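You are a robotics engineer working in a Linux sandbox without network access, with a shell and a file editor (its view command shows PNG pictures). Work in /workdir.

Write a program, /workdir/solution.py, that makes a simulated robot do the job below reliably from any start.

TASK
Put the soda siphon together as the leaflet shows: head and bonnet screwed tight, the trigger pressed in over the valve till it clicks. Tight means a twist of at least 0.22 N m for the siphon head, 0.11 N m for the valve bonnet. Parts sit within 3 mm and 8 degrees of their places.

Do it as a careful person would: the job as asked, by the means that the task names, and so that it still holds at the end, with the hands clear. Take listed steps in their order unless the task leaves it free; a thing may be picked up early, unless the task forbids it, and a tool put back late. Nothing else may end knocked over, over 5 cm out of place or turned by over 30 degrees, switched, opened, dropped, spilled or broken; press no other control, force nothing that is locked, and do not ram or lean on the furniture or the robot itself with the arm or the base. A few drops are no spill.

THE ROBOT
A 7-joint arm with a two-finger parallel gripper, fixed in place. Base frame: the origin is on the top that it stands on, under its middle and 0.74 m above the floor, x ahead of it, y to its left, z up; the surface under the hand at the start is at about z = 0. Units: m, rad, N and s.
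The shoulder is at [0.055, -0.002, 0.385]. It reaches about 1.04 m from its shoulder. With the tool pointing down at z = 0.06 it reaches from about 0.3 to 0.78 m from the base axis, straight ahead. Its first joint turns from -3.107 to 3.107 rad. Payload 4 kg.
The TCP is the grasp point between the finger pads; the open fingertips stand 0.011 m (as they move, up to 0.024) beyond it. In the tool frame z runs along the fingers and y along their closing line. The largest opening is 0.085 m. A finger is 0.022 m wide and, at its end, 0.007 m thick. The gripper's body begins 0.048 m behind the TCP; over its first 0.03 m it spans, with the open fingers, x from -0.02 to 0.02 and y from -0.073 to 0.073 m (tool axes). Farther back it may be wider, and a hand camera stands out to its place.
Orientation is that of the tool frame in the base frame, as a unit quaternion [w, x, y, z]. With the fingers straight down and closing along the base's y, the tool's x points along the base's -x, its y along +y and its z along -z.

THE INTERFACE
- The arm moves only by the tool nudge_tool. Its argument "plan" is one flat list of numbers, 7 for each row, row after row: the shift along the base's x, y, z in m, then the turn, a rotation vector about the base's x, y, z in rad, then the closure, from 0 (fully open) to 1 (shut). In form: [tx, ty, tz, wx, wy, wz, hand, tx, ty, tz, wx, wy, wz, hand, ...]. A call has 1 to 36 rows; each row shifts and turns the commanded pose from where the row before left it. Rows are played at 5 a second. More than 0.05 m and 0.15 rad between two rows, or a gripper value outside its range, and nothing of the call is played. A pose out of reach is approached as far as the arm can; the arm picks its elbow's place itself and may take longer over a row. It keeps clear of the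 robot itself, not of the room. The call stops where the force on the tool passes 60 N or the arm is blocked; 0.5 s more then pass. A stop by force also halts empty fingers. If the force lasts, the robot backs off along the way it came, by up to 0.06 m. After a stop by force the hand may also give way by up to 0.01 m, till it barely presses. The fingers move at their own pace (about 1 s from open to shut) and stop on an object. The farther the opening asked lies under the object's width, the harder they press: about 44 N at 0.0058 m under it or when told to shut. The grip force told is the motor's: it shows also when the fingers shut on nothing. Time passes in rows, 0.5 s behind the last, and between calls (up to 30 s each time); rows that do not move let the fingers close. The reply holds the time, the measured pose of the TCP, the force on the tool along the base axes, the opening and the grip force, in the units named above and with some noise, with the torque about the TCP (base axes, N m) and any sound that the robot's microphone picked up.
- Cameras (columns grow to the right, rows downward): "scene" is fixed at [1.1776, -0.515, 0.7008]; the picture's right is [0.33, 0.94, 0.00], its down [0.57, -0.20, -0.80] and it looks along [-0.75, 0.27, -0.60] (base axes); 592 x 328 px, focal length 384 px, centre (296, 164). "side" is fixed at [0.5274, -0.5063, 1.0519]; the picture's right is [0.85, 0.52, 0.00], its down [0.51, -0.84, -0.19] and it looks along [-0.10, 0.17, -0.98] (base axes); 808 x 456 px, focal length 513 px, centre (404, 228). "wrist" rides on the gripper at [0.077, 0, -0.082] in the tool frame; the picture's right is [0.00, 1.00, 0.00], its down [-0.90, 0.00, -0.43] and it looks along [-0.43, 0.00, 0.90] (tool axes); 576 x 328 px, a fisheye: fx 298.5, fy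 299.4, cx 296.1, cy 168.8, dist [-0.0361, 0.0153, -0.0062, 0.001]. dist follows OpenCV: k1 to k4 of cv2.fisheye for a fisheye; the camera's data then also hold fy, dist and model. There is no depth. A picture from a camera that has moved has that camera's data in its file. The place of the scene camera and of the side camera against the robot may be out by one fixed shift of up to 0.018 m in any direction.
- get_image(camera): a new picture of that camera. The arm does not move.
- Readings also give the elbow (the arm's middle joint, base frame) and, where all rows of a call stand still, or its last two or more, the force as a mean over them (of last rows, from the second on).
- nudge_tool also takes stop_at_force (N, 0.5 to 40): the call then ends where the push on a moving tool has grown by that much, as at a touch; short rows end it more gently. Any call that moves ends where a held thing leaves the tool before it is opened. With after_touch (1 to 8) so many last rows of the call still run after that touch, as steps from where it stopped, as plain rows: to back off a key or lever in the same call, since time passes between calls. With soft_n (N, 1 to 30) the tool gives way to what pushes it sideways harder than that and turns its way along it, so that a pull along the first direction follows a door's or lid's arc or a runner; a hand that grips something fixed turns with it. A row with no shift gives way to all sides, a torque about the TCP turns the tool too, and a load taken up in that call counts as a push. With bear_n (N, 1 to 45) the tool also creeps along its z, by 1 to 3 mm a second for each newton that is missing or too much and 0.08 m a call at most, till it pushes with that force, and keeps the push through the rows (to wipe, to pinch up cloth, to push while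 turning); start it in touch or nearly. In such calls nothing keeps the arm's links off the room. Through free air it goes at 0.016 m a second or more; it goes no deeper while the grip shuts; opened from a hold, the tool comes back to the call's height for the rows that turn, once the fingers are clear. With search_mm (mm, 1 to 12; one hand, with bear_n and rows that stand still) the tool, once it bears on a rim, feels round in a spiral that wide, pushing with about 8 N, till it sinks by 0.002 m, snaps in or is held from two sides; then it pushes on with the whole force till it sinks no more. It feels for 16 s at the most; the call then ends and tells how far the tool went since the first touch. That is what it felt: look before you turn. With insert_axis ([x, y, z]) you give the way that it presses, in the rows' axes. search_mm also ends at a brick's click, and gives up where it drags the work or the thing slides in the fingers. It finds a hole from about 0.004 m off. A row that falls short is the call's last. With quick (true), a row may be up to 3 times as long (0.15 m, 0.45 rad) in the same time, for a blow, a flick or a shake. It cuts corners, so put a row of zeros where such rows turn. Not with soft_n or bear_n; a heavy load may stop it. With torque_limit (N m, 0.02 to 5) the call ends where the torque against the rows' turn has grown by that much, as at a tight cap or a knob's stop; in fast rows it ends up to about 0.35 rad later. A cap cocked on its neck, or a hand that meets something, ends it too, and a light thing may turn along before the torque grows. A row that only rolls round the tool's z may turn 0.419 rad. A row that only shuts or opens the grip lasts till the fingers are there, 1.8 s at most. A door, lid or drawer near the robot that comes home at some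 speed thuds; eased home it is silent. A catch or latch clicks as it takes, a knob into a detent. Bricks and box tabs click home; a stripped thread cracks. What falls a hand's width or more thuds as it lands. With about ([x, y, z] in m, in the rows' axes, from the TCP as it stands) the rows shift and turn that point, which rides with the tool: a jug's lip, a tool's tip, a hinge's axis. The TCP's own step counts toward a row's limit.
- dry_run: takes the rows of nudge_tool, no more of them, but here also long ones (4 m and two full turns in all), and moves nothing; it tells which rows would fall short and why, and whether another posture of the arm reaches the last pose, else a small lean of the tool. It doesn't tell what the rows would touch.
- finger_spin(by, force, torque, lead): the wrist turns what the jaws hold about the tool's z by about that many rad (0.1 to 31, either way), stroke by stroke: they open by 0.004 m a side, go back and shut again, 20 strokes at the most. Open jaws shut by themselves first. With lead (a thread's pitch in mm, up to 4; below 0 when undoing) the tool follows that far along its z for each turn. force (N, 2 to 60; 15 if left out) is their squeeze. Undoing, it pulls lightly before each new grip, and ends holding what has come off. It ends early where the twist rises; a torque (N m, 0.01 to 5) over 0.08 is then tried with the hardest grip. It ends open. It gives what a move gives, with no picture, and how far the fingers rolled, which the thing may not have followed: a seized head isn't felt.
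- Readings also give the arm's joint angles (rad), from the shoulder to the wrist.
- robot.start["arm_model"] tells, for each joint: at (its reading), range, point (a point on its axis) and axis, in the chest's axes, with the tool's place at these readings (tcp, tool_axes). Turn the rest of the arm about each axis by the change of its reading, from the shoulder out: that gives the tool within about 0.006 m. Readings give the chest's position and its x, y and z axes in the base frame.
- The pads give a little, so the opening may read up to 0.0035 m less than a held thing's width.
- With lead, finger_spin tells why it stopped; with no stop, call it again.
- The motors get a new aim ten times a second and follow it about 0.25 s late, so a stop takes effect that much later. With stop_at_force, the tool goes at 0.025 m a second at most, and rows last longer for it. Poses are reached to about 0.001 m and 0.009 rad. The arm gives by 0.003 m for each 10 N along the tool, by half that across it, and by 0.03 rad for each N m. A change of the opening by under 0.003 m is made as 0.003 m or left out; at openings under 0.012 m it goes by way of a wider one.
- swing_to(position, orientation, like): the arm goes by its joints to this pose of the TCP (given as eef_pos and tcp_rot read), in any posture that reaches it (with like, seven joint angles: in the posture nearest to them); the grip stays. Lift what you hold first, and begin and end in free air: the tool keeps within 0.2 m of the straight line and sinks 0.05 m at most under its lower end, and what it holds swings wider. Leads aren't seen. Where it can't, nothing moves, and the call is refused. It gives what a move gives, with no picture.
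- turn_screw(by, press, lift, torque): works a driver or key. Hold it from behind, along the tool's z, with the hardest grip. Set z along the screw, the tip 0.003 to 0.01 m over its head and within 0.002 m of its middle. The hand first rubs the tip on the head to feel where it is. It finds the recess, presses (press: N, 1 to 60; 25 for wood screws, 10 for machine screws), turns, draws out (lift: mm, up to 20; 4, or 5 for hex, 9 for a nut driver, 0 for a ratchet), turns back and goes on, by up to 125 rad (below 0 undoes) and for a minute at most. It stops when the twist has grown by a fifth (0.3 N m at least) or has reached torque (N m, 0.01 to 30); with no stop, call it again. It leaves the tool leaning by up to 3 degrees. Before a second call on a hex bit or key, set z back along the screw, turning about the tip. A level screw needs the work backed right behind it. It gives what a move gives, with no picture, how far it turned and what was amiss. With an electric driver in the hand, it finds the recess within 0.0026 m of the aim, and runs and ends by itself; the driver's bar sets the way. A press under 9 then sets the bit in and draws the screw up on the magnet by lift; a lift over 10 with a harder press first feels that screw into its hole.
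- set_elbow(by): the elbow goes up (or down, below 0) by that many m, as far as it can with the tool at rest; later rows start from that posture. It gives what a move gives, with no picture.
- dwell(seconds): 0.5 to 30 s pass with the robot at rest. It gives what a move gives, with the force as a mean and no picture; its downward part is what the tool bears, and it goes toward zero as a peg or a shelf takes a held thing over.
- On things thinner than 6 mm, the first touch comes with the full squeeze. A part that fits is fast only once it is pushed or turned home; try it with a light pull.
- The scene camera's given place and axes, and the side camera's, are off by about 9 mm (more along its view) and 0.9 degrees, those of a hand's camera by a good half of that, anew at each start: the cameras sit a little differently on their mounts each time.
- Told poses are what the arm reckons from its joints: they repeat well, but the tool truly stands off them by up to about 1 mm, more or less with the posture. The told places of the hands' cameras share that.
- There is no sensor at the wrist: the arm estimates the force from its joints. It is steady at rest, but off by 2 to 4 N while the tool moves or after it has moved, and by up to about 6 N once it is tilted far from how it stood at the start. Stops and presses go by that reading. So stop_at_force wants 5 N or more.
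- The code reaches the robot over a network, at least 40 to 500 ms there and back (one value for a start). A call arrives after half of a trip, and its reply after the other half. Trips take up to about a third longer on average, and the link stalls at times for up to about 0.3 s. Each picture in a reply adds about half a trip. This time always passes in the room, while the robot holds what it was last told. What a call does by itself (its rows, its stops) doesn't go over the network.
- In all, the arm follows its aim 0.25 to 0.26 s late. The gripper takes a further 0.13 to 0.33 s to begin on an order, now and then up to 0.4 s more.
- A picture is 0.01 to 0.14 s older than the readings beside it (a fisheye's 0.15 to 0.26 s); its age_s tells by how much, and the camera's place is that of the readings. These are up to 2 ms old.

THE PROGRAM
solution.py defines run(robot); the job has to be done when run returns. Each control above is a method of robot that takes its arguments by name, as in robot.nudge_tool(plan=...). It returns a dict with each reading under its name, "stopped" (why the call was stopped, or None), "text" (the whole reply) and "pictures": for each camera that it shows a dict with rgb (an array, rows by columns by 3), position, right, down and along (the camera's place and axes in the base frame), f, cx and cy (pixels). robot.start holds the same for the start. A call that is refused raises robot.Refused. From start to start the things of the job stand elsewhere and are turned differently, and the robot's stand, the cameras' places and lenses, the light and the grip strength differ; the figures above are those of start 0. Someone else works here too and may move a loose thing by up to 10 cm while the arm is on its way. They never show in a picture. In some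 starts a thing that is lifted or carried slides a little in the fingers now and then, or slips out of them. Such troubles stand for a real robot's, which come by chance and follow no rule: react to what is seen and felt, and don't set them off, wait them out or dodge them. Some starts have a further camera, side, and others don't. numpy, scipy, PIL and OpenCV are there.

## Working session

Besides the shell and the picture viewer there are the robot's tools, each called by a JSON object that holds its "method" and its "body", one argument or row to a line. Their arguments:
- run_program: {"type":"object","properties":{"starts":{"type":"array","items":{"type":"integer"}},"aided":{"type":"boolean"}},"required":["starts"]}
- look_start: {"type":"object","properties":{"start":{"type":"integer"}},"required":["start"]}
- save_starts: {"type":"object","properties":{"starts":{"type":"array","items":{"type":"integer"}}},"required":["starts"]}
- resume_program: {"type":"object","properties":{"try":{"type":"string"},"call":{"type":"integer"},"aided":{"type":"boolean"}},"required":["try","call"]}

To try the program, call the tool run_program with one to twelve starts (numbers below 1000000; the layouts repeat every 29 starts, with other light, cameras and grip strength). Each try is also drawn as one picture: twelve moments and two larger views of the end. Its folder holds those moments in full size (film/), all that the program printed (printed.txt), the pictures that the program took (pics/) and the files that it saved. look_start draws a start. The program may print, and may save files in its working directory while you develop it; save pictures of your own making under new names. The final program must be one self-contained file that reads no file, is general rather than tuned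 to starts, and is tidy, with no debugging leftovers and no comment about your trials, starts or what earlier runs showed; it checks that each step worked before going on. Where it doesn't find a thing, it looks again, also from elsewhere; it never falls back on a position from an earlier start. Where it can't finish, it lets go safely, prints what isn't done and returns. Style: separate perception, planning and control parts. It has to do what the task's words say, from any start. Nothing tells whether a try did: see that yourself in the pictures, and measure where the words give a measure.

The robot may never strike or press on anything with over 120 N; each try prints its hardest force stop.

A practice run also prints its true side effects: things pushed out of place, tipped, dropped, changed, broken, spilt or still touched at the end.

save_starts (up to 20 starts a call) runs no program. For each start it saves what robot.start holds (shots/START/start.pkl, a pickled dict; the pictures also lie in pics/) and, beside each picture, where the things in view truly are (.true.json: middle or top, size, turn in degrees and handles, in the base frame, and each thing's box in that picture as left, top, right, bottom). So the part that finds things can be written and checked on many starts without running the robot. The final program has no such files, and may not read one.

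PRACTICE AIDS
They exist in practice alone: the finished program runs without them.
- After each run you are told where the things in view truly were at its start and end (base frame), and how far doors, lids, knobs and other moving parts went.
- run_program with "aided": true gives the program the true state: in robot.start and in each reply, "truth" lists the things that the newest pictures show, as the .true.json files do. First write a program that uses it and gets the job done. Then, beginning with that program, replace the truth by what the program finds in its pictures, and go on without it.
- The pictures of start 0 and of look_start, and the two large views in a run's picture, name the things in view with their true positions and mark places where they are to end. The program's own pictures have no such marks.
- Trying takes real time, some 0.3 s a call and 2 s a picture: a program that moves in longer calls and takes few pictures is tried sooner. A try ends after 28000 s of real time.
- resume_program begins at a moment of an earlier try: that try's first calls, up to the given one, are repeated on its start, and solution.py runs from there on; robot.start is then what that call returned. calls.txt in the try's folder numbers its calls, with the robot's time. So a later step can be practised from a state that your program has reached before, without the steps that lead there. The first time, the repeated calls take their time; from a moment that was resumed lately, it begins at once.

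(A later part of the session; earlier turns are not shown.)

```bash
cd /workdir && cat src/c2_finding.py
```

```text
class Clues:
    """What some views tell about a shape that is sought, leaving out what other things cover."""

    def __init__(self, shape, views, others=(), grounds=()):
        """The grounds are things that the shape may lie on; they hide its edges but cover no colours."""
        self.shape, self.views, self.screens = shape, views, [*others, *grounds]
        self.known, self.maps = [], []
        for view in views:
            covered = np.zeros(view.rgb.shape[:2], np.uint8)
            for other in others:
                if (other.middle - view.eye) @ view.pose[:3, 2] > 0:
                    view.silhouette(other.shape.solids, other.pose, covered)
            known = (view.unblocked > cv2.dilate(covered, np.ones((3, 3), np.uint8))).astype(np.float32)
            self.known.append(known)
            self.maps.append({colour: view.evidence(colour) * known for colour in shape.samples})

    def blobs(self, colour, height):
        """Where patches of a colour, of a size that suits the shape, meet a level plane."""
        area, places = 4 * np.prod(np.sort(self.shape.half)[:2]), []
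        for view, maps in zip(self.views, self.maps):
            patches = cv2.morphologyEx((maps[colour] > 0.2).astype(np.uint8), cv2.MORPH_CLOSE, np.ones((3, 3)))
            _, _, stats, centres = cv2.connectedComponentsWithStats(patches)
            points = view.on_plane(centres[1:], height)
            sizes = stats[1:, cv2.CC_STAT_AREA] * (np.linalg.norm(points - view.eye, axis=1) / view.focal[0]) ** 2
            good = (stats[1:, cv2.CC_STAT_AREA] > 5) & (sizes > 0.08 * area) & (sizes < 40 * self.shape.radius ** 2)
            places += list(points[good])
        return places

    def fill(self, poses, nearest=5):
        """For each of an array of poses, how well the colours there bear the shape out."""
        middles = poses[..., :3, :3] @ self.shape.middle + poses[..., :3, 3]
        middle = middles.reshape(-1, 3).mean(axis=0)
        worth = np.array([(0.1 + view.shows(middle[None])[0]) / view.pixel_size(middle) ** 2 for view in self.views])
        total, seen = 0, 0
        for i in np.argsort(-worth)[:nearest]:
            view = self.views[i]
            for colour, points in self.shape.samples.items():
                placed = points @ np.swapaxes(poses[..., :3, :3], -1, -2) + poses[..., None, :3, 3]
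                pixels = view.project(placed.reshape(-1, len(points), 3))
                total += view.sample(self.maps[i][colour], pixels).sum(axis=1) * worth[i]
                seen += (0.2 + 0.8 * view.sample(self.known[i], pixels)).sum(axis=1) * worth[i]
        return (total / seen).reshape(poses.shape[:-2])

    def cover(self, poses):
        """For each of an array of poses, how much of the shape's colour its outlines take in, and how little else."""
        solid, total = self.shape.solids[0], np.zeros(poses.shape[:-2])
        corners = solid.corners @ np.swapaxes(poses[..., :3, :3], -1, -2) + poses[..., None, :3, 3]
        for view, maps in zip(self.views, self.maps):
            small = cv2.resize(maps[solid.colour], None, fx=0.25, fy=0.25, interpolation=cv2.INTER_AREA)
            pixels = np.clip(view.project(corners) / 4, -500, 500).astype(np.int32)
            for index in np.ndindex(total.shape):
                mask = cv2.fillConvexPoly(np.zeros(small.shape, np.uint8), cv2.convexHull(pixels[index]), 1)
                total[index] += np.vdot(small, mask)
        return total

    def climb(self, poses, score, leaning=False):
        """The poses, each slid and turned on its top to where it scores best, and their scores."""
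        poses, radius = np.array(poses), self.shape.radius
        for step in radius * np.array([0.4, 0.3, 0.2, 0.15, 0.1, 0.07, 0.05, 0.03] if not leaning else
                                      [0.2, 0.2, 0.15, 0.15, 0.1, 0.1, 0.07, 0.07, 0.05, 0.05, 0.03, 0.03]):
            around = np.tile(np.eye(4), (len(poses), 1, 1))
            around[:, :3, 3] = poses[:, :3, :3] @ self.shape.middle + poses[:, :3, 3]
            moves = [np.eye(4)] + [shift(step * heading(a)) for a in circle(6)]
            moves += [turn(Z, sign * step / radius) for sign in (1, -1)]
            if leaning:
                moves += [shift(0, 0, sign * step / 2) for sign in (1, -1)]
                moves += [turn(heading(a), step / radius) for a in circle(6)]
            tried = around[:, None] @ np.array(moves) @ (np.linalg.inv(around) @ poses)[:, None]
            scores = score(tried)
            poses = tried[np.arange(len(poses)), scores.argmax(axis=1)]
        return poses, scores.max(axis=1)

    def best_views(self, thing, count):
        points = apply(thing.pose, np.vstack(list(self.shape.samples.values())))
        worth = [view.sample(known, view.project(points)[None]).mean() ** 2 / view.pixel_size(thing.middle)
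                 for view, known in zip(self.views, self.known)]
        return [i for i in np.argsort(worth)[::-1][:count] if worth[i] > 0.15 * max(worth)]

    def colour_match(self, thing):
        """Near 1 where a thing fills its outline with its colours, and they don't spill over it."""
        inside, outside, area, rim = 0, 0, 1, 1
        for i in self.best_views(thing, 4):
            view, maps, known = self.views[i], self.maps[i], self.known[i]
            values, whole = np.full(known.shape, -1, np.float32), np.zeros(known.shape, np.uint8)
            for colour in maps:
                mask = view.silhouette([solid for solid in self.shape.solids if solid.colour == colour], thing.pose)
                values, whole = np.where(mask, np.maximum(values, maps[colour]), values), whole | mask
            ring = cv2.dilate(whole, np.ones((13, 13), np.uint8)) > cv2.dilate(whole, np.ones((5, 5), np.uint8))
            inside += values[whole > 0].sum()
            area += (0.2 + 0.8 * known[whole > 0]).sum()
            outside += np.max([maps[colour][ring] for colour in maps], axis=0).clip(0).sum()
            rim += known[ring].sum()
        return inside / area - 2 * outside / rim

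    def quality(self, thing):
        """Well over 1 for a thing that is truly there, by its colours and its edges."""
        views = [self.views[i] for i in self.best_views(thing, 4)]
        return self.colour_match(thing) + self.shape.shine + edge_match(thing, views, self.screens) if views else -1.0

    def shortlist(self, seeds, count, score):
        """The likeliest poses, from lists of first guesses, one list for each place."""
        climbs = [self.climb(poses, score) for poses in seeds]
        matches = [self.colour_match(Thing(self.shape, poses[fills.argmax()])) for poses, fills in climbs]
        return [T for i in np.argsort(matches)[::-1][:3] if matches[i] > max(matches) - 0.35
                for T in distinct(*climbs[i], self.shape, count)]

    def refine(self, T, spread, count=4):
        thing = Thing(self.shape, T)
        views = [self.views[i] for i in self.best_views(thing, count)]
        wide = [6, 4] if self.shape.radius > 0.07 else []
        return fit(thing, views, spread, wide + [3, 2, 2, 1.5, 1, 1], self.screens) if views else thing


def distinct(poses, scores, shape, count):
    """The best-scored poses, leaving out those that put the shape much where a better one does."""
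    points, kept = np.vstack(list(shape.samples.values())), []
    for i in np.argsort(scores)[::-1]:
        placed = apply(poses[i], points)
        gaps = [np.linalg.norm(placed[:, None] - apply(T, points), axis=2).min(axis=1).max() for T in kept
                if T[2, :3] @ poses[i][2, :3] > 0.5]
        if min(gaps, default=1) > 0.25 * shape.radius + 2 * MM:
            kept.append(poses[i])
        if len(kept) == count:
            break
    return kept


def spaced(places, gap):
    kept = []
    for place in places:
        if all(np.linalg.norm(place[:2] - other[:2]) > gap for other in kept):
            kept.append(place)
    return kept


class Table:
    """A map of where the views have shown the bare table."""

    CELL, CORNER, CELLS = 5 * MM, np.array([-0.4, -1.0]), (400, 340)

    def __init__(self):
        rows, columns = np.indices(self.CELLS)
        self.points = np.dstack([self.CORNER[0] + columns * self.CELL, self.CORNER[1] + rows * self.CELL, 0 * rows])
        self.bare, self.outline = np.zeros(self.CELLS, bool), None

    def update(self, views, screens):
        for view in views:
            covered = np.zeros(view.rgb.shape[:2], np.uint8)
            for thing in screens:
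                view.silhouette(thing.shape.solids, thing.pose, covered)
            bare = ((view.evidence("table") > 0.5) & (view.unblocked > covered)).astype(np.uint8)
            steep = np.linalg.norm(self.points - view.eye, axis=2) < 2.2 * view.eye[2]
            self.bare |= steep & (view.sample(cv2.erode(bare, np.ones((3, 3))), view.project(self.points)) > 0)

    def trace(self):
        """Draws the outline round what has been seen of the table."""
        solid = cv2.morphologyEx(self.bare.astype(np.uint8), cv2.MORPH_OPEN, np.ones((5, 5)))
        _, labels, stats, _ = cv2.connectedComponentsWithStats(solid)
        areas = stats[1:, cv2.CC_STAT_AREA]
        large = 1 + np.flatnonzero(areas > max(0.02 / self.CELL ** 2, 0.2 * areas.max(initial=0)))
        if len(large):
            self.outline = cv2.convexHull(self.points[np.isin(labels, large)][:, :2].astype(np.float32))

    def side_toward(self, direction):
        """The outward normal of that side of the table which faces most nearly in a direction."""
        angle = radians(cv2.minAreaRect(self.outline)[2])
        return max((heading(angle + quarter) for quarter in circle(4)), key=lambda normal: normal @ direction)

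    def bare_share(self, point, radius):
        """How much of the ground round a point has been seen to be bare table."""
        near = np.hypot(self.points[..., 0] - point[0], self.points[..., 1] - point[1]) < radius
        return self.bare[near].sum() / max(near.sum(), 1)

    def depth(self, point):
        """How far inside the table's edge a point lies."""
        if self.outline is None:
            return 1.0
        return cv2.pointPolygonTest(self.outline, (float(point[0]), float(point[1])), True)


PLAUSIBLE, SURE = 0.55, 0.9
FLAT = np.array([5 * MM, 5 * MM, 0, 0, 0, 0.15])
LEANING = np.array([5 * MM, 5 * MM, 4 * MM, 0.15, 0.15, 0.15])


class Finder:
    """Finds the fixtures and the parts in views."""

    def __init__(self, world):
        self.world, self.table = world, world.table

    def clues(self, name, shape, views, on_siphon=False):
        others = {other: thing for other, thing in self.world.things.items() if other != name}
        grounds = list(others) if on_siphon else [board for board in BOARDS if board in others and name in PARTS]
        return Clues(shape, views, [others[other] for other in others if other not in grounds],
                     [others[ground] for ground in grounds])

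    def fixture(self, name, views, places=None):
        """A fixture that stands on the table, and its quality."""
        shape = FIXTURES[name]
        clues = self.clues(name, shape, views)
        if places is None:
            places = [place for place in clues.blobs(shape.solids[0].colour, shape.solids[0].vertices[:, 2].mean())
                      if self.table.depth(place) > 0 and 0.1 < hypot(*place[:2]) < 1.1]
        seeds = [[shift(*place[:2], 0) @ turn(Z, yaw) for yaw in ([0] if shape is BOTTLE else circle(8))]
                 for place in spaced(places, 0.5 * shape.radius)]
        poses = clues.shortlist(seeds, 2, clues.cover if shape is LEAFLET else clues.fill)
        poses += [turned(T, pi * Z) for T in poses if name in BOARDS]
        things = [clues.refine(T, FLAT * [4, 4, 0, 0, 0, 1]) for T in poses]
        return max(((thing, clues.quality(thing)) for thing in things), key=lambda pair: pair[1],
                   default=(None, -1))

    def tops(self, place, reach):
        """The heights of the tops within reach of a place."""
        heights = {0.0}
        for board in (self.world.things[name] for name in BOARDS if name in self.world.things):
            beyond = (np.abs(apply(inverse(board.pose), place)) - board.shape.half)[:2].max()
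            if beyond < -reach:
                return {BOARD_TOP}
            if beyond < reach:
                heights.add(BOARD_TOP)
        return heights

    def may_lean(self, name, thing):
        """Whether something stands near enough for the thing to lean on it."""
        box = thing.pose @ shift(thing.shape.middle)
        return self.world.box_clearance(box, np.zeros((1, 3)), thing.shape.half[None], skip=(name,)) < 6 * MM

    def part(self, part, views, near=None, radius=0.15, avoid=()):
        """A loose part, anywhere on the table or within a radius of a point, and its quality."""
        shape = part.shape
        clues = self.clues(part.name, shape, views)

        def allowed(place):
            return (self.table.depth(place) > -0.01 and (near is None or distance(place[:2], near[:2]) < radius)
                    and all(distance(place[:2], other[:2]) > 20 * MM for other in avoid)
                    and hypot(*place[:2]) > 0.17 and self.table.bare_share(place, 0.09) > 0.2)

        places = [place for place in clues.blobs(shape.solids[-1].colour, 15 * MM) if allowed(place)]
        poses = clues.shortlist([[shift(*place[:2], top) @ turn(Z, yaw) @ shape.resting(up)
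                                  for top in self.tops(place, shape.radius) for up in part.rests
                                  for yaw in ([0] if part.is_round and abs(up[2]) == 1 else circle(12))]
                                 for place in spaced(places, 0.5 * shape.radius)], 5, clues.fill)
        things = [clues.refine(T, FLAT) for T in poses]
        if part.name in BOARD_SEATS and "tube board" in self.world.things:
            seat = self.world.things["tube board"].pose @ BOARD_SEATS[part.name]
            things += [clues.refine(seat, FLAT)] if allowed(seat[:3, 3]) else []
        ranked = sorted(((clues.quality(thing), thing) for thing in things), key=lambda pair: -pair[0])
        known = [thing.pose for name, thing in self.world.things.items() if name == part.name]
        for _, thing in ranked[:3]:
            if self.may_lean(part.name, thing):
                nearby = [T for T in known if distance(apply(T, shape.middle), thing.middle) < 10 * MM]
                for T in (thing.pose, clues.climb([thing.pose], clues.fill, leaning=True)[0][0], *nearby):
                    leaning = clues.refine(clues.refine(T, LEANING).pose, LEANING)
                    if np.abs((leaning.pose - thing.pose)[2]) @ [*shape.half, 1] > 2 * MM:
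                        ranked.append((clues.quality(leaning) - 0.05, leaning))
        quality, thing = max(ranked, key=lambda pair: pair[0], default=(-1, None))
        return thing, quality

    @staticmethod
    def in_hand(part, expected, pads, view):
        """A held part, which may have slid along the pads or turned between them. The pads are a tool pose."""
        shape, clues, held = part.shape, Clues(part.shape, [view]), inverse(pads) @ expected

        def slides(poses):
            moves = inverse(pads) @ np.asarray(poses) @ inverse(held)
            return np.stack([moves[..., 0, 3] / (4 * MM), moves[..., 2, 3] / (4 * MM), moves[..., 0, 2] / 0.1], axis=-1)

        def merit(thing):
            """A part slides downward more readily than any other way."""
            slide, down = slides(thing.pose), -pads[2, :3:2]
            sunk = max(slide[:2] @ down, 0)
            oddness = hypot(sunk, 3.5 * distance(slide[:2], sunk * down), slide[2])
            return edge_match(thing, [view]) + 0.3 * clues.colour_match(thing) - 0.03 * oddness

        grid = itertools.product(np.linspace(-8, 8, 13) * MM, np.linspace(-4, 8, 7) * MM, np.linspace(-0.21, 0.21, 7))
        poses = np.array([pads @ shift(x, 0, z) @ turn(Y, angle) @ held for x, z, angle in grid])
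        steps, guesses = slides(poses), []
        for i in np.argsort(0.03 * np.linalg.norm(steps, axis=1) - outline_contrast(shape, expected, poses, view)):
            if len(guesses) < 8 and all(np.abs(steps[i] - steps[j]).max() > 0.6 for j in guesses):
                guesses.append(i)
        sight = pose(axes_along(apply(expected, shape.middle) - view.eye, pads[:3, 0]), pads[:3, 3])
        tight, loose = np.r_[mm(1, 0.3, 0.35), 0.015, 0.04, 0.015], np.r_[mm(2, 0.3, 2), 0.015, 0.06, 0.015]
        near = fit(Thing(shape, expected), [view], tight, (4, 3, 2, 1.5, 1, 1), frame=sight)
        far = max((fit(Thing(shape, T), [view], loose, (3, 2, 1.5, 1, 1), frame=pads)
                   for T in [expected, *poses[guesses]]), key=merit)
        return far if merit(far) > merit(near) + (0.02 if part.name in ("head", "bonnet", "trigger") else 0.2) else near

    def on_siphon(self, part, place, views, least):
        """A part at its place on the siphon, or resting over it. None if no fit has the least quality."""
        clues = self.clues(part.name, part.shape, views, on_siphon=True)
        spread = np.array([1.5 * MM, 1.5 * MM, 3 * MM, 0.06, 0.06, 0 if part.is_round else 0.12])
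        guesses = [shift(0, 0, height - place[2, 3]) @ place for height in {part.seat, part.release, part.entry}]
        if part.name == "head":
            cores = [fit(Thing(HEAD_CORE, T), views, spread, (3, 2, 2, 1.5, 1, 1), clues.screens) for T in guesses]
            things = [self.head_round(max(cores, key=lambda core: edge_match(core, views, clues.screens)), clues)]
        else:
            things = [clues.refine(T, spread) for T in guesses]
        best = max(things, key=clues.quality)
        if clues.quality(best) < SURE or tilt_of(best.pose) > radians(5):
            cocked = self.cocked([best.pose, *guesses], clues)
            best = cocked if clues.quality(cocked) > max(clues.quality(best) + 0.05, SURE) else best
        return best if clues.quality(best) > least else None

    @staticmethod
    def cocked(guesses, clues):
        """The best fit among the poses that lean away from some guesses."""
        seeds = [turned(T, 0.5 * heading(azimuth), apply(T, clues.shape.middle))
                 for T in guesses for azimuth in circle(6)]
        poses = distinct(*clues.climb(seeds, clues.fill, leaning=True), clues.shape, 4)
        return max((clues.refine(clues.refine(T, LEANING).pose, LEANING) for T in [guesses[0], *poses]),
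                   key=clues.quality)

    @staticmethod
    def head_round(core, clues):
        """The whole head, turned about its round core so that its spout and socket are where the views have them."""
        poses = np.array([core.pose @ turn(Z, yaw) for yaw in circle(60)])
        qualities = np.array([clues.quality(Thing(HEAD, T)) for T in poses])
        peaks = np.flatnonzero((qualities >= np.roll(qualities, 1)) & (qualities >= np.roll(qualities, -1)))
        spread = np.array([0.5 * MM, 0.5 * MM, 1 * MM, 0.02, 0.02, 0.3])
        heads = [fit(Thing(HEAD, poses[i]), clues.views, spread, (3, 2, 2, 1.5, 1, 1), clues.screens, poses[i])
                 for i in sorted(peaks, key=lambda i: -qualities[i])[:4]]
        return max(heads, key=lambda head: clues.quality(head) + 0.15 * head.pose[:3, 0] @ core.pose[:3, 0])

    def in_valve(self, part, place, views):
        """The stem or the spring in the head, or None. Both are told by where the stem's brass rod shows."""
        def blueness(radius, low, high):
            """The least, in any view, along the near side of a stretch of the axis. Shiny brass may look grey in some."""
            least = np.inf
            for view in views:
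                toward = unit((view.eye - place[:3, 3]) * [1, 1, 0])
                line = place[:3, 3] * [1, 1, 0] + radius * toward + np.linspace(low * Z, high * Z, 6)
                lines = line + np.multiply.outer(mm(-1, 0, 1), np.cross(Z, toward))[:, None]
                least = min(least, view.sample(view.hues, view.project(lines))[..., 1].mean(axis=1).min())
            return least

        mouth = PARTS["stem"].entry
        foot, tip = blueness(*mm(5.2, 202.5, 206)) < 0, blueness(*mm(3.2, 211, 220)) < -0.2
        heights = {("stem", True, True): part.seat, ("spring", False, True): part.seat, ("spring", False, False): mouth}
        height = heights.get((part.name, foot, tip))
        return height and Thing(part.shape, shift(0, 0, height - place[2, 3]) @ place)
```

```bash
cd /workdir && cat src/d1_planning.py
```

```text
# ----------------------------------------------------------------------------------------------
# Planning
# ----------------------------------------------------------------------------------------------

class Kinematics:
    """The arm's joints: forward from the robot's own model, inverse from a plain 7-joint arm."""

    SHOULDER = np.array([0.06, 0.0, 0.385])
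    UPPER_ARM, FOREARM, HAND = 0.4208, 0.3143, 0.3095
    SWIVELS = (0.0, 0.35, -0.35, 0.7, -0.7)
    SPARE = np.array([0.15, 0.15, 0.15, 0.07, 0.15, 0.12, 0.15])

    def __init__(self, start):
        model = start["arm_model"]
        chest = pose(np.transpose(start["chest axes"]), start["chest position"])
        self.zero, self.limits = np.array(model["at"]), np.array(model["range"])
        self.points = apply(chest, model["point"])
        self.axes = unit(np.array(model["axis"]) @ chest[:3, :3].T)
        self.tool = chest @ pose(np.transpose(model["tool_axes"]), model["tcp"])

    def forward(self, q):
        """The tool's pose, and a point on each joint's axis and that axis."""
        T, points, axes = np.eye(4), np.empty((7, 3)), np.empty((7, 3))
        for i, (point, axis) in enumerate(zip(self.points, self.axes)):
            points[i], axes[i] = apply(T, point), T[:3, :3] @ axis
            joint = turn(axis, q[i] - self.zero[i])
            joint[:3, 3] = point - joint[:3, :3] @ point
            T = T @ joint
        return T @ self.tool, points, axes

    def solve(self, T, q):
        """The joints near q that bring the tool to a pose, or as near to it as they can."""
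        low, high = self.limits[:, 0] + self.SPARE / 2, self.limits[:, 1] - self.SPARE / 2
        low[3] = 0.3
        for _ in range(25):
            now, points, axes = self.forward(q)
            error = np.r_[T[:3, 3] - now[:3, 3], 0.3 * rotvec_between(now, T)]
            if np.abs(error).max() < 0.5 * MM:
                break
            J = np.vstack([np.cross(axes, now[:3, 3] - points).T, 0.3 * axes.T])
            step = J.T @ np.linalg.solve(J @ J.T + 4e-4 * np.eye(6), error)
            q = np.clip(q + step * min(1, 0.3 / np.abs(step).max()), low, high)
        return q

    def wrist(self, T):
        """Where each of these tool poses needs the wrist, seen from the shoulder."""
        return T[..., :3, 3] - self.HAND * T[..., :3, 2] - self.SHOULDER

    def in_reach(self, T):
        wrist = self.wrist(T)
        span = np.linalg.norm(wrist, axis=-1)
        return (span > 0.266) & (span < 0.722) & (np.hypot(wrist[..., 0], wrist[..., 1]) > 0.13)

    def postures(self, T):
        """Elbow-up joint angles for a tool pose, by the elbow's swivel and the wrist's flip."""
        if not self.in_reach(T):
            return {}
        wrist = self.wrist(T)
        span = np.linalg.norm(wrist)
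        line = wrist / span
        up = unit(Z - line[2] * line)
        along = (self.UPPER_ARM ** 2 - self.FOREARM ** 2 + span ** 2) / (2 * span)
        found = {}
        for swivel in self.SWIVELS:
            elbow = along * line + sqrt(self.UPPER_ARM ** 2 - along ** 2) * apply(turn(line, swivel), up)
            q1, q2 = atan2(elbow[1], elbow[0]), acos(elbow[2] / self.UPPER_ARM)
            upper = turn(Z, q1) @ turn(Y, q2)
            forearm = (wrist - elbow) @ upper[:3, :3]
            q3, q4 = -atan2(forearm[1], forearm[0]), acos(np.clip(forearm[2] / self.FOREARM, -1, 1))
            W = (upper @ turn(Z, -q3) @ turn(Y, q4)).T @ T @ turn(Z, pi)
            q5, q6, q7 = -atan2(W[1, 2], W[0, 2]), acos(np.clip(W[2, 2], -1, 1)), -atan2(W[2, 1], -W[2, 0])
            for flip, hand in enumerate([(q5, q6, q7), (wrap(q5 + pi), -q6, wrap(q7 + pi))]):
                q = np.array([q1, q2, q3, q4, *hand])
                if abs(q3) < 1.6 and np.all(np.minimum(q - self.limits[:, 0], self.limits[:, 1] - q) > self.SPARE):
                    found[swivel, flip] = q
        return found

    @staticmethod
    def strain(q):
        """How awkward a posture is: elbow swung out, forearm rolled, arm straight or folded, wrist straight."""
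        return 0.5 * abs(q[2]) + 0.25 * abs(q[4]) + 2 * max(0, 0.6 - q[3], q[3] - 2.3) + 3 * max(0, 0.35 - abs(q[5]))


def box_gap(points, middles, halves, enough):
    """The least gap, up to enough, between some points and some boxes; negative where a point is inside."""
    x, y, z = points.T
    for (mx, my, mz), (hx, hy, hz) in zip(middles, halves):
        dx, dy, dz = np.abs(x - mx) - hx, np.abs(y - my) - hy, np.abs(z - mz) - hz
        widest = np.maximum(np.maximum(dx, dy), dz)
        least = widest.min()
        if 0 < least < enough:
            near = widest < enough
            least = sqrt((np.maximum([dx[near], dy[near], dz[near]], 0) ** 2).sum(axis=0).min())
        enough = min(enough, least)
    return enough


class World:
    """What is known to stand where."""

    def __init__(self):
        self.things = {"stand": Thing(STAND, np.eye(4), 8 * MM)}
        self.table, self.wall = Table(), None
        self.unknown_below = 0.3

    def box_clearance(self, T, middles, halves, skip=(), enough=0.06):
        """The least gap between some boxes, given in the frame T, and the things and the wall."""
        back, least = inverse(T), enough
        extent = np.linalg.norm(np.abs(middles) + halves, axis=1).max() + enough
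        for name, thing in self.things.items():
            if name in skip or np.linalg.norm(thing.middle - T[:3, 3]) > thing.shape.radius + extent:
                continue
            local = back @ thing.pose
            rough = np.linalg.norm(np.maximum(np.abs(apply(local, thing.shape.middle) - middles) - halves, 0), axis=1)
            near = rough - thing.shape.radius - thing.slack < least
            if near.any():
                points = apply(local, thing.shape.points)
                least = box_gap(points, middles[near], halves[near], least + thing.slack) - thing.slack
        if self.wall is not None:
            normal, offset = self.wall
            least = min(least, offset - (apply(T, middles) @ normal + halves @ np.abs(normal @ T[:3, :3])).max())
        return least

    def hand_clearance(self, T, narrow, wide=None, skip=()):
        """The least gap round the hand at a tool pose. Only the fingertips may graze the table."""
        middles, halves = hand_boxes(narrow, wide or narrow)
        heights = apply(T, middles)[:, 2] - halves @ np.abs(T[2, :3]) - self.unknown_below
        heights[-len(HAND_BODY):] -= 6 * MM
        return min(heights.min(), self.box_clearance(T, middles, halves, skip))

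    def part_clearance(self, part, T):
        """The least gap round a part at a pose."""
        shape = part.shape
        return min(shape.lowest(T), self.box_clearance(T, shape.middle[None], shape.half[None], (part.name,)))

    def arm_clearance(self, joints):
        """The least gap round the forearm, from the points on the joints' axes."""
        elbow, wrist = joints[3], joints[5]
        forearm = pose(axes_along(wrist - elbow), (elbow + wrist) / 2)
        half = np.array([[0.05, 0.05, np.linalg.norm(wrist - elbow) / 2 + 0.05]])
        return min(wrist[2] - 0.07, self.box_clearance(forearm, np.zeros((1, 3)), half, skip=("stand",)))

    def blocks_view(self, eye, target, skip=()):
        return any(thing.hides(target[None], eye)[0] for name, thing in self.things.items() if name not in skip)


class Planner:
    """Finds postures, ways through free air and places to look from."""

    MARGIN, CRUISE = 15 * MM, 0.12
    JOINT_WEIGHTS = np.array([1, 1, 0.7, 0.7, 0.5, 0.5, 0.25])

    def __init__(self, kinematics, world):
        self.kinematics, self.world = kinematics, world
        self.random = np.random.default_rng(0)

    def effort(self, q, other):
        return float(np.abs(q - other) @ self.JOINT_WEIGHTS)

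    def posture(self, poses, near):
        """Cost and joints of the best posture for the first pose from which the others are reached."""
        choices = [self.kinematics.postures(T) for T in poses]
        ranked = []
        for key, q in choices[0].items():
            if all(key in other and np.abs(other[key] - q).max() < 1.0 for other in choices[1:]):
                strain = max(self.kinematics.strain(choice[key]) for choice in choices)
                ranked.append((strain + 0.2 * self.effort(q, near), key))
        for cost, key in sorted(ranked):
            if all(self.world.arm_clearance(self.kinematics.forward(choice[key])[1]) > self.MARGIN
                   for choice in (choices[0], choices[-1])):
                return cost, choices[0][key]
        return None

    def tool_clearance(self, T, width, grip):
        """The least gap round the hand and what it holds."""
        gap = self.world.hand_clearance(T, width)
        return min(gap, self.world.part_clearance(grip.part, T @ inverse(grip.tool))) if grip else gap

    def clearance(self, q, width, grip):
        T, joints, _ = self.kinematics.forward(q)
        return min(self.tool_clearance(T, width, grip), self.world.arm_clearance(joints))

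    def is_free(self, a, b, width, grip, ends):
        """Whether the straight way between two postures keeps its margin; less will do near the ends."""
        reach = np.abs(b - a) @ [0.8, 0.8, 0.5, 0.6, 0.35, 0.35, 0.12] + 1e-9
        t = 0.0
        while t <= 1:
            q = a + t * (b - a)
            gap = self.clearance(q, width, grip)
            if gap < min([self.MARGIN] + [room - 2 * MM + 0.03 * self.effort(q, end) for end, room in ends]):
                return False
            t += max(gap, 10 * MM) / reach
        return True

    def raised(self, q, height, aside=(0, 0)):
        """The posture that has the tool at a height, if it is lower."""
        T = self.kinematics.forward(q)[0]
        return self.kinematics.solve(shift(*aside, height - T[2, 3]) @ T, q) if height > T[2, 3] + 0.01 else q

    def halfway(self, a, b):
        """A posture between two others that has the tool on the straight line."""
        A, B, T = (self.kinematics.forward(q)[0] for q in (a, b, (a + b) / 2))
        return self.kinematics.solve(pose(T[:3, :3], (A + B)[:3, 3] / 2), (a + b) / 2)

    def exposure(self, way):
        """How far a way carries a part high up or near the table's edge, whence it could fall to the floor."""
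        total = 0
        for a, b in zip(way, way[1:]):
            places = [self.kinematics.forward(a + t * (b - a))[0][:3, 3] for t in (0.15, 0.5, 0.85)]
            odds = [np.exp(-max(0, self.world.table.depth(place)) / (0.4 * abs(place[2]) + 0.02)) for place in places]
            total += (np.mean(odds) + 0.05) * (self.effort(a, b) + 0.1)
        return total

    def ways(self, start, goal, carrying, detour):
        """Lists of postures from start to goal, the better ones first."""
        heights = [] if detour else np.arange(self.CRUISE, 0.6, 0.05)
        ups, downs = ([self.raised(q, height) for height in heights] for q in (start, goal))
        if carrying:
            ups, downs = ({id(q): q for q in postures}.values() for postures in (ups, downs))
            yield from sorted(([start, up, *via, down, goal] for up, down in itertools.product(ups, downs)
                               for via in ([], [self.halfway(up, down)])), key=self.exposure)
        else:
            yield from ([start, up, down, goal] for up, down in zip(ups, downs))
        for spread in (0.04, 0.07, 0.1, 0.13):
            yield from sorted((self.roundabout(start, goal, spread) for _ in range(50)), key=self.exposure)

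    def roundabout(self, start, goal, spread):
        """A way that leaves the direct one at random, by about this much."""
        up, down = (self.raised(q, self.random.uniform(self.CRUISE, 0.45), self.random.normal(0, spread, 2))
                    for q in (start, goal))
        via = (up + down) / 2 + self.random.normal(0, 3 * spread, 7) - [0, 2 * spread, 0, 0, 0, 0, 0]
        return [start, up, np.clip(via, *(self.kinematics.limits + [0.2, -0.2]).T), down, goal]

    def path(self, start, goal, width, grip, detour):
        """Free steps from start to goal, or None. Each is a tool pose and a posture, or no posture to go straight."""
        ends = [(q, self.clearance(q, width, grip)) for q in (start, goal)]

        @cache
        def steps(a, b, upright):
            a, b, forward = np.array(a), np.array(b), self.kinematics.forward
            if self.is_free(a, b, width, grip, ends):
                return [(forward(q)[0], q) for q in self.swings(a, b)]
            if upright and self.is_line_free(forward(a)[0], forward(b)[0], width, grip):
                return [(forward(b)[0], None)]
            return None

        for way in self.ways(start, goal, grip is not None, detour):
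            legs = [(tuple(way[i]), tuple(way[i + 1]), i in (0, len(way) - 2)) for i in range(len(way) - 1)]
            if all(steps(*leg) is not None for leg in legs):
                return [step for leg in legs for step in steps(*leg)]
        return None

    def is_line_free(self, A, B, width, grip):
        """Whether the hand may go straight from one pose to another."""
        poses = [shift(t * (B - A)[:3, 3]) @ turned(A, t * rotvec_between(A, B)) for t in np.linspace(0, 1, 30)]
        gaps = [self.tool_clearance(T, width, grip) for T in poses]
        return self.kinematics.in_reach(np.array(poses)).all() and min(gaps) > min(self.MARGIN, gaps[0], gaps[-1]) - 2 * MM

    def swings(self, a, b):
        """The way from one posture to another, in nearly straight steps that end with the wrist bent."""
        if np.abs(b - a).max() < 0.005:
            return []
        line = np.array([self.kinematics.forward(a + t * (b - a))[0][:3, 3] for t in np.linspace(0, 1, 7)])
        straight = (segment_distance(line, line[0], line[-1]).max() < 0.05
                    and line[:, 2].min() > min(line[0, 2], line[-1, 2]) - 0.02)
        if straight and np.abs(b - a)[:6].max() < 1.2 and abs(b[6] - a[6]) < 2.6:
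            return [b]
        halt = max((a + t * (b - a) for t in (0.5, 0.3, 0.7)), key=lambda q: min(abs(q[5]), 0.35))
        return self.swings(a, halt) + self.swings(halt, b)

    def viewpoints(self, target, gap, slants, near, width, others=(), skip=()):
        """Tool poses and postures, best first, from which the hand camera sees a point above the fingers.

        Directions unlike the others (unit vectors from the point to earlier viewpoints) are preferred.
        """
        ranked = []
        for slant, azimuth, roll in itertools.product(slants, circle(12), circle(8)):
            toward_eye = sin(slant) * heading(azimuth) + cos(slant) * Z
            eye = target + gap * toward_eye
            camera = pose(axes_along(-toward_eye, heading(azimuth + pi / 2)), eye) @ turn(Z, roll) @ turn(X, -0.14)
            T = camera @ inverse(HAND_CAMERA)
            if T[2, 2] < -0.55 and self.kinematics.in_reach(T):
                alike = max([toward_eye @ other for other in others], default=0)
                cost = 1 + T[2, 2] + 12 * max(0, alike - 0.72) + 0.5 * abs(slant - slants[0])
                postures = self.kinematics.postures(T).values()
                moves = [self.kinematics.strain(q) + 0.3 * self.effort(q, near) for q in postures]
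                if moves:
                    ranked.append((cost + min(moves), len(ranked), T, eye))
        for _, _, T, eye in sorted(ranked):
            if self.world.hand_clearance(T, width) > 2 * self.MARGIN and not self.world.blocks_view(eye, target, skip):
                found = self.posture([T], near)
                if found:
                    yield T, found[1]
```

```bash
cd /workdir && cat src/d2_handling.py src/e1_arm.py
```

```text
BACK_OFF, LAY_RISE = 50 * MM, 30 * MM


@dataclass(eq=False)
class Grip:
    """A way to hold a part: the tool's pose in the part's frame."""
    part: Part
    hold: Hold
    tool: np.ndarray
    cost: float = 0
    style: tuple = ()       # the same for grips that differ only by a turn of a round hold about its axis

    @cached_property
    def is_free(self):
        """Whether the hand can come and close without touching the rest of the part."""
        points = apply(inverse(self.tool), self.part.shape.points)
        boxes = hand_boxes(self.hold.width + 2 * MM, self.hold.opening)
        return box_gap(np.vstack([points, points + 10 * MM * Z]), *boxes, 1 * MM) > 0.3 * MM

    @cached_property
    def risk(self):
        """A cost for fingers that come close under an overhang."""
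        if not self.hold.overhung:
            return 0
        points = apply(inverse(self.tool), self.part.shape.points)
        return 200 * (4 * MM - box_gap(points, *hand_boxes(self.hold.width + 10 * MM, self.hold.opening), 4 * MM))

    @property
    def way_out(self):
        """The shift, in the tool's frame, by which the hand leaves: back, but not up against an overhang."""
        axis = (inverse(self.tool) @ self.hold.frame)[:3, 2]
        return -BACK_OFF * unit(Z - axis[2] * axis * (self.hold.overhung and abs(axis[2]) < 0.6))


def pinch(hold, lean, back, up):
    """The tool's pose in a hold's frame, and how long a stretch lies well between the pads.

    The hand leans from the hold's axis toward its x axis. A corner of the pads lies at the
    hold's low end; back and up draw the hand away from there, across and along the axis.
    """
    acute = min(lean, pi - lean)
    forward, across = np.array([-sin(acute), -cos(acute)]), np.array([cos(acute), -sin(acute)])
    corner = np.array([back - np.interp(acute, np.radians([0, 20, 45, 70, 90]), mm(-11, -7, 0, 3, 6)), hold.low + up])
    tip = corner - PAD_WIDTH / 2 * across
    line = np.c_[np.zeros(50), np.linspace(hold.low, hold.high, 50)] - tip
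    bite = np.clip(-(line @ forward) / (2 * MM * sin(acute) ** 2 + 1e-9), 0, 1)
    between = bite * (np.abs(line @ across) < PAD_WIDTH / 2) * (line @ forward > -PAD_LENGTH)
    u, v = tip - fingertip(hold.width) * forward
    if lean > pi / 2:
        v = hold.low + hold.high - v
    return shift(u, 0, v) @ turn(Y, pi + lean), between.mean() * (hold.high - hold.low)


def lowest_point(tools, width):
    """The height of the hand's lowest point, for each of some tool poses."""
    middles, halves = hand_boxes(width, width)
    return (tools[..., 2, 3, None] + tools[..., 2, :3] @ middles.T - np.abs(tools[..., 2, :3]) @ halves.T).min(axis=-1)


def centred(tool, hold):
    """A tool pose in a part's frame, once the closing fingers have drawn the hold's axis between them."""
    local = inverse(tool) @ hold.frame @ shift(0, 0, (hold.low + hold.high) / 2)
    squared = turned(local, rotvec_onto(local[:3, 2], local[:3, 2] * [1, 0, 1]))
    squared[1, 3] = 0
    return tool @ local @ inverse(squared)


@cache
def grips_of(part):
    """A part's grips, their tool poses and their costs, which grow as the pads hold less of it."""
    grips, leans = [], np.radians([0, 15, 30, 45, 60, 66, 72, 80, 90, 100, 108, 120, 135, 150, 165, 180])
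    for hold, lean, back, up in itertools.product(part.holds, leans, mm(-8, -4, 0, 2, 4, 6, 8), mm(0, 2, 5, 11)):
        tool, stretch = pinch(hold, lean, back, up)
        share = stretch / min(hold.high - hold.low, 18 * MM)
        least_back, most_back = -hold.width / 3 * (abs(cos(lean)) < 0.8), 8 * MM * (abs(cos(lean)) < 0.9)
        if share > 0.35 and least_back <= back <= most_back:
            cost = hold.cost + 2 * max(0, 1 - share) + 40 * back + 20 * up
            grips += [Grip(part, hold, hold.frame @ turn(Z, side) @ tool @ turn(Z, flip), cost,
                           (lean, back, up, flip, hold, side if hold.sides == 2 else 0))
                      for flip in (0, pi) for side in circle(hold.sides)]
    return grips, np.array([grip.tool for grip in grips]), np.array([grip.cost for grip in grips])


@cache
def sideways_grips(part):
    """For each lean of the hand, the best grip on a part that lies with its y axis up."""
    grips = {}
    for grip in sorted(grips_of(part)[0], key=lambda grip: grip.cost):
        pick, key = part.shape.resting(Y) @ grip.tool, (grip.style[0], grip.style[3])
        if key not in grips and pick[2, 2] < -0.9 and lowest_point(pick, grip.hold.width) > 0.5 * MM and grip.is_free:
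            grips[key] = grip
    return list(grips.values())


@dataclass
class Transfer:
    """A planned pick and place: the part's poses, and the arm's postures on the way to each."""
    grip: Grip
    source: np.ndarray
    target: np.ndarray
    lift: float
    pick_posture: np.ndarray
    place_posture: np.ndarray
    cost: float


class Handler:
    """Plans how a part gets from where it lies to where it is wanted."""

    def __init__(self, planner):
        self.planner, self.world, self.kinematics = planner, planner.world, planner.kinematics
        self.misses = Counter()     # how often each style of grip has failed

    def rough_costs(self, tools, rise):
        """What it costs at least to have the hand at each of these poses; infinite where it can't be."""
        possible = lowest_point(tools, 0) > -3 * MM
        for way in (tools, tools @ shift(0, 0, -BACK_OFF), shift(0, 0, rise) @ tools):
            possible &= self.kinematics.in_reach(way)
        stretch = np.abs(np.linalg.norm(self.kinematics.wrist(tools), axis=-1) - 0.52)
        return np.where(possible, 0.9 * (1 + tools[..., 2, 2]) + 2 * np.maximum(stretch - 0.12, 0), np.inf)

    def dock(self, grip, T, ways, near, placing):
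        """Further cost and posture for the hand at a pose that it comes to from one way and leaves by another.

        As they let go, the fingers may brush what stands beside the part.
        """
        hold, skip = grip.hold, (grip.part.name,)
        opening, least = (hold.loose, -2 * MM) if placing else (hold.opening, 0.2 * MM)
        gap = self.world.hand_clearance(T, hold.width, opening, skip)
        if gap < least:
            return None
        middles, halves = (boxes[-len(HAND_BODY):] for boxes in hand_boxes(hold.width, opening))
        room = self.world.box_clearance(T, middles, halves, skip)
        if room < 5 * MM:
            return None
        for way, share in itertools.product(ways, (0.4, 1)):
            between = pose(T[:3, :3], T[:3, 3] + share * (way - T)[:3, 3])
            if self.world.hand_clearance(between, hold.width, opening, skip) < least + (share - 0.4) * 2 * MM:
                return None
        found = self.planner.posture([*ways, T], near)
        return found and (found[0] + 60 * max(0, 20 * MM - room) + 180 * max(0, 1.5 * MM - gap), found[1])

    def lift_for(self, part, source):
        """How far a part goes straight up: out of any socket, and clear of its neighbours."""
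        return next((lift for lift in mm(30, 50, 80, 110, 140)
                     if self.world.part_clearance(part, shift(0, 0, lift) @ source) > 12 * MM), 50 * MM)

    def place(self, grip, targets, costs, rise, near, among=4):
        """Cost, target and posture for about the best of some targets that a grip can put its part at."""
        tools, found = targets @ grip.tool, []
        costs = costs + self.rough_costs(tools, rise) + 0.3 * np.maximum(0, -tools[:, 2, 0])
        for i in np.argsort(costs)[:np.isfinite(costs).sum()]:
            ways = [shift(0, 0, rise) @ tools[i], tools[i] @ shift(grip.way_out)]
            docked = self.dock(grip, tools[i], ways, near, placing=True)
            found += [(costs[i] + docked[0], targets[i], docked[1])] if docked else []
            if len(found) == among:
                break
        return min(found, key=lambda choice: choice[0], default=None)

    def sideways_cost(self, part, target, near):
        """What it costs to bring a part to a target, if it is picked up lying with its y axis up."""
        return min((self.place(grip, target[None], grip.cost, 20 * MM, near) or [8])[0] for grip in sideways_grips(part))

    def transfer(self, part, source, targets, costs, rise, near, tries=12):
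        """About the cheapest way from a pose to one of some targets, or None. It comes down by the rise."""
        grips, tools, grip_costs = grips_of(part)
        targets, lift = np.array(targets), self.lift_for(part, source)
        sources = np.array([source] + [source @ shift(2 * part.shape.middle) @ turn(X, pi)] * part.reversible)
        picking = grip_costs + self.rough_costs(sources[:, None] @ tools, lift)
        picking += [0.4 * self.misses[grip.style] for grip in grips]
        rough = np.full(picking.shape, np.inf)
        for i in np.flatnonzero(np.isfinite(picking).any(axis=0)):
            if i == 0 or not part.is_round or np.isinf(rough[:, i - 1]).all() or grips[i - 1].style != grips[i].style:
                placing = (costs + self.rough_costs(targets @ tools[i], rise)).min()
            rough[:, i] = picking[:, i] + placing
        rough += self.planner.random.uniform(0, 0.02, rough.shape)
        best, unplaceable = None, set()
        for k, i in zip(*np.unravel_index(np.argsort(rough, axis=None)[:np.isfinite(rough).sum()], rough.shape)):
            grip, tool = grips[i], sources[k] @ tools[i]
            kind = grip.style if part.is_round else grip
            if best and (tries <= 0 or rough[k, i] > best.cost):
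                break
            if kind in unplaceable or not grip.is_free:
                continue
            ways = [tool @ shift(0, 0, -BACK_OFF), shift(0, 0, lift) @ tool]
            picked = self.dock(grip, tool, ways, near, placing=False)
            if not picked or (best and rough[k, i] + picked[0] > best.cost):
                tries -= 0.1 * bool(best)
                continue
            placed = self.place(grip, targets, costs, rise, picked[1])
            if not placed:
                unplaceable.add(kind)
                continue
            tries -= 1
            cost = picking[k, i] + picked[0] + placed[0] + grip.risk
            if best is None or cost < best.cost:
                best = Transfer(grip, sources[k], placed[1], lift, picked[1], placed[2], cost)
        return best

    @staticmethod
    def lays(part, spots):
        """The poses in which a part may rest on some spots; a row for each, with its turns if the part is round."""
        rolls = np.array([turn(Z, angle) for angle in circle(24 if part.is_round else 1)])
        return np.array([shift(spot) @ turn(Z, yaw) @ part.shape.resting(up) @ rolls for spot in spots
                         for up in part.rests for yaw in circle(1 if part.is_round and abs(up[2]) == 1 else 8)])

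    def laying(self, grip, spots, near):
        """A way to lay down a part that is already held, or None."""
        placed = self.place(grip, self.lays(grip.part, spots).reshape(-1, 4, 4), 0, LAY_RISE, near)
        return placed and Transfer(grip, None, placed[1], 0, None, placed[2], placed[0])

    def stopover(self, part, source, spots, targets, rise, near):
        """A way to lay a part down on a free spot: the first step of the cheapest chain to one of the targets."""
        grips, tools, grip_costs = grips_of(part)
        lays = self.lays(part, spots)
        handling = np.array([self.rough_costs(lay @ tools, LAY_RISE) for lay in lays[:, 0]]) + grip_costs + 1
        members = {}
        for i in np.flatnonzero(np.isfinite(handling).any(axis=0)):
            if grips[i].is_free and grips[i].cost < 1.5:
                members.setdefault(grips[i].style if part.is_round else grips[i], []).append(i)
        handling = np.array([handling[:, group].min(axis=1) for group in members.values()]).T
        placings = {}
        for grip in (grips[group[0]] for group in members.values()):
            if grip.style not in placings:
                placings[grip.style] = (self.place(grip, np.array(targets), 0, rise, near, 1) or [np.inf])[0]
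        onward = np.array([placings[grips[group[0]].style] for group in members.values()])
        for _ in range(3):
            remaining = (handling + onward).min(axis=1)
            onward = np.minimum(onward, (handling + remaining[:, None]).min(axis=0))
        return self.transfer(part, source, lays.reshape(-1, 4, 4), np.repeat(remaining, lays.shape[1]), LAY_RISE, near)


# ----------------------------------------------------------------------------------------------
# Control
# ----------------------------------------------------------------------------------------------

class Setback(Exception):
    """A step went wrong in a way that another try may mend."""


class Dropped(Setback):
    """The held part left the fingers."""


class Lost(Setback):
    """A part wasn't found anywhere on the table."""


class Refusal(Setback):
    """The robot wouldn't make a move."""


class Arm:
    """The robot's moves, in absolute poses."""

    MOST_ROWS = 34
    STILL = np.zeros(6)

    def __init__(self, robot):
        self.robot, self.reading = robot, robot.start
        self.aim, self.opening = self.pose, self.width
        self.grip, self.last_drop = None, self.pose[:3, 3]
        self.clicked = False    # since the fingers last took hold of something

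    @property
    def pose(self):
        w, x, y, z = self.reading["tcp_rot"]
        return pose(Rotation.from_quat([x, y, z, w]).as_matrix(), self.reading["eef_pos"])

    @property
    def joints(self):
        return np.array(self.reading["joint angles"])

    @property
    def width(self):
        return min(self.reading["width"], FULL_OPENING)

    @property
    def stopped(self):
        return self.reading["stopped"] or ""

    @property
    def held(self):
        """The pose of the part in the hand."""
        return self.pose @ inverse(self.grip.tool)

    def grips(self, hold, tolerance):
        """Whether the fingers press on something about as wide as a hold."""
        return -tolerance < self.width - hold.width < 0.6 * tolerance and self.reading["grip_force"] > 1

    def _call(self, control, aim, **arguments):
        """Makes a move. Where the tool didn't get to its aim, the aim is where it is."""
        try:
            self.reading = control(**arguments)
        except self.robot.Refused as refusal:
            raise Refusal(f"the robot refused a move ({refusal})") from None
        self.clicked |= any(sound in str(self.reading.get("heard")) for sound in ("snap", "click"))
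        self.aim = self.pose if separation(self.pose, aim) > 2 * MM or self.stopped else aim
        if self.grip and ("left the tool" in self.stopped or not self.grips(self.grip.hold, 5 * MM)):
            self.last_drop, self.grip = apply(self.held, self.grip.part.shape.middle), None
            raise Dropped("it slipped out of the fingers")

    def play(self, steps, aim=None, **options):
        """Plays rows of shifts and turns at the present opening."""
        closure = float(np.clip(1 - self.opening / FULL_OPENING, 0, 1))
        plan = [float(number) for step in steps for number in (*step, closure)]
        self._call(self.robot.nudge_tool, self.aim if aim is None else aim, plan=plan, **options)

    def move(self, T, step=15 * MM, turn_step=0.1, **options):
        """Goes straight to a pose, by rows of about these lengths."""
        way = np.r_[T[:3, 3] - self.aim[:3, 3], rotvec_between(self.aim, T)]
        rows = max(np.linalg.norm(way[:3]) / step, np.linalg.norm(way[3:]) / turn_step)
        rows = int(np.clip(np.ceil(rows), 1, self.MOST_ROWS))
        self.play([way / rows] * rows + [self.STILL] * (not options), T, **options)

    def feel_to(self, T, step=2 * MM, force=6):
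        """Goes toward a pose until it touches something. Tells how far short it ended."""
        way = unit(T[:3, 3] - self.aim[:3, 3])
        self.move(T, step, 0.03, stop_at_force=force)
        return (T[:3, 3] - self.pose[:3, 3]) @ way

    def rise(self, height):
        self.move(shift(0, 0, height) @ self.aim, step=10 * MM)

    def roll(self, angle, step, **options):
        """Turns the downward tool on the spot, clockwise for an angle over 0. Tells how far it turned."""
        rows, wrist, yaw = int(np.ceil(abs(angle) / step)), self.joints[6], yaw_of(self.pose)
        for batch in np.array_split(range(rows), 1 + rows // self.MOST_ROWS):
            row = np.r_[0, 0, 0, self.aim[:3, 2] * angle / rows]
            self.play([row] * len(batch), turned(self.aim, row[3:] * len(batch)), **options)
            if self.stopped:
                break
        roughly = wrist - self.joints[6]
        return roughly + wrap(yaw - yaw_of(self.pose) - roughly)

    def bear_down(self, force, seconds, **options):
        self.play([self.STILL] * int(5 * seconds), bear_n=force, insert_axis=[0, 0, -1], **options)

    def press_to_click(self):
        """Bears down harder and harder until something has clicked."""
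        for force in (12, 25, 38, 45):
            if not self.clicked:
                self.bear_down(force, 3)

    def spin(self, **arguments):
        self._call(self.robot.finger_spin, self.aim, **arguments)
        self.aim, self.opening = self.pose, self.width

    def swing(self, T, like):
        """Goes to a pose by the joints. Tells whether the robot found a way. Where it is stopped, it goes back."""
        def go(goal, joints):
            x, y, z, w = Rotation.from_matrix(goal[:3, :3]).as_quat()
            self._call(self.robot.swing_to, goal, position=goal[:3, 3].tolist(), orientation=[w, x, y, z],
                       like=joints.tolist())

        start = self.pose, self.joints
        try:
            go(T, like)
        except Refusal:
            return False
        if self.stopped or separation(self.pose, T) > 4 * MM:
            go(*start)
            raise Setback("the arm met something on its way")
        return True

    def set_opening(self, opening):
        if abs(opening - self.opening) > 0.5 * MM:
            self.opening = opening
            self.play([self.STILL])

    def take(self, tool, hold, approach, skim=False):
        """Feels its way to a tool pose over the last stretch, and closes the fingers on a hold there.

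        To skim, the fingertips first find the top under them, and close just above it.
        """
        self.clicked = False
        try:
            self.move(tool @ shift(0, 0, -approach))
            if self.feel_to(tool, step=4 * MM) > 2.5 * MM:
                raise Setback("the fingers met something on their way to it")
            if skim:
                self.feel_to(shift(0, 0, -5 * MM) @ tool, step=0.8 * MM)
                self.move(shift(0, 0, 0.7 * MM) @ self.pose)
            self.set_opening(hold.squeeze)
            if not self.grips(hold, 3.5 * MM):
                raise Setback(f"the fingers closed to {self.width / MM:.1f} mm on it")
        except Setback:
            self.withdraw(hold.opening)
            raise

    def withdraw(self, opening, way=-BACK_OFF * Z):
        """Lets go and leaves by a shift in the tool's frame."""
        self.grip = None
        self.set_opening(opening)
        self.move(self.aim @ shift(way), step=10 * MM)

    def withdraw_warily(self, opening, way):
        """The same, but where a finger snags, the hand goes back and opens wider."""
        self.grip, start = None, self.aim
        for wider in mm(0, 8):
            self.set_opening(opening + wider)
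            if self.feel_to(start @ shift(way), step=5 * MM, force=7) < 10 * MM:
                return
            self.move(start, step=5 * MM)
        self.withdraw(FULL_OPENING, way)

    @contextmanager
    def withdrawing(self, opening):
        """However the work within ends, the hand then lets go and backs off."""
        try:
            yield
        finally:
            self.withdraw(opening)

    def picture(self, camera):
        return self.robot.get_image(camera=camera)["pictures"][camera]


class Mover:
    """Takes the arm through free air along planned ways."""

    def __init__(self, arm, planner):
        self.arm, self.planner = arm, planner

    def rise_clear(self):
        """Takes the hand straight up, to above everything on the table."""
        self.arm.rise(max(0, 0.38 - self.arm.pose[2, 3]))

    def travel(self, T, posture=None):
        """Takes the tool to a pose. Where a swing is refused, it goes that stretch straight, or finds another way."""
        arm, planner = self.arm, self.planner
        if posture is None:
            found = planner.posture([T], arm.joints)
            if not found:
                raise Setback("a pose is out of reach")
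            posture = found[1]
        goal, detour = planner.kinematics.solve(T, posture), False
        for _ in range(5):
            steps = planner.path(arm.joints, goal, arm.width, arm.grip, detour)
            if steps is None:
                break
            for step, q in [*steps[:-1], (T, steps[-1][1] if steps else goal)]:
                if q is None or not arm.swing(step, q):
                    is_near = q is not None and separation(arm.pose, T) < 0.15
                    detour = not (is_near and self.go_straight(T)) and not self.go_straight(step)
                    if detour or q is not None:
                        break
            if separation(arm.pose, T) < 5 * MM:
                return
        raise Setback("no free way was found")

    def go_straight(self, T):
        """Takes the tool straight to a pose if that way is free. Tells whether it got there."""
        arm = self.arm
        if self.planner.is_line_free(arm.pose, T, arm.width, arm.grip):
            arm.move(T, step=20 * MM)
        return separation(arm.pose, T) < 5 * MM
```

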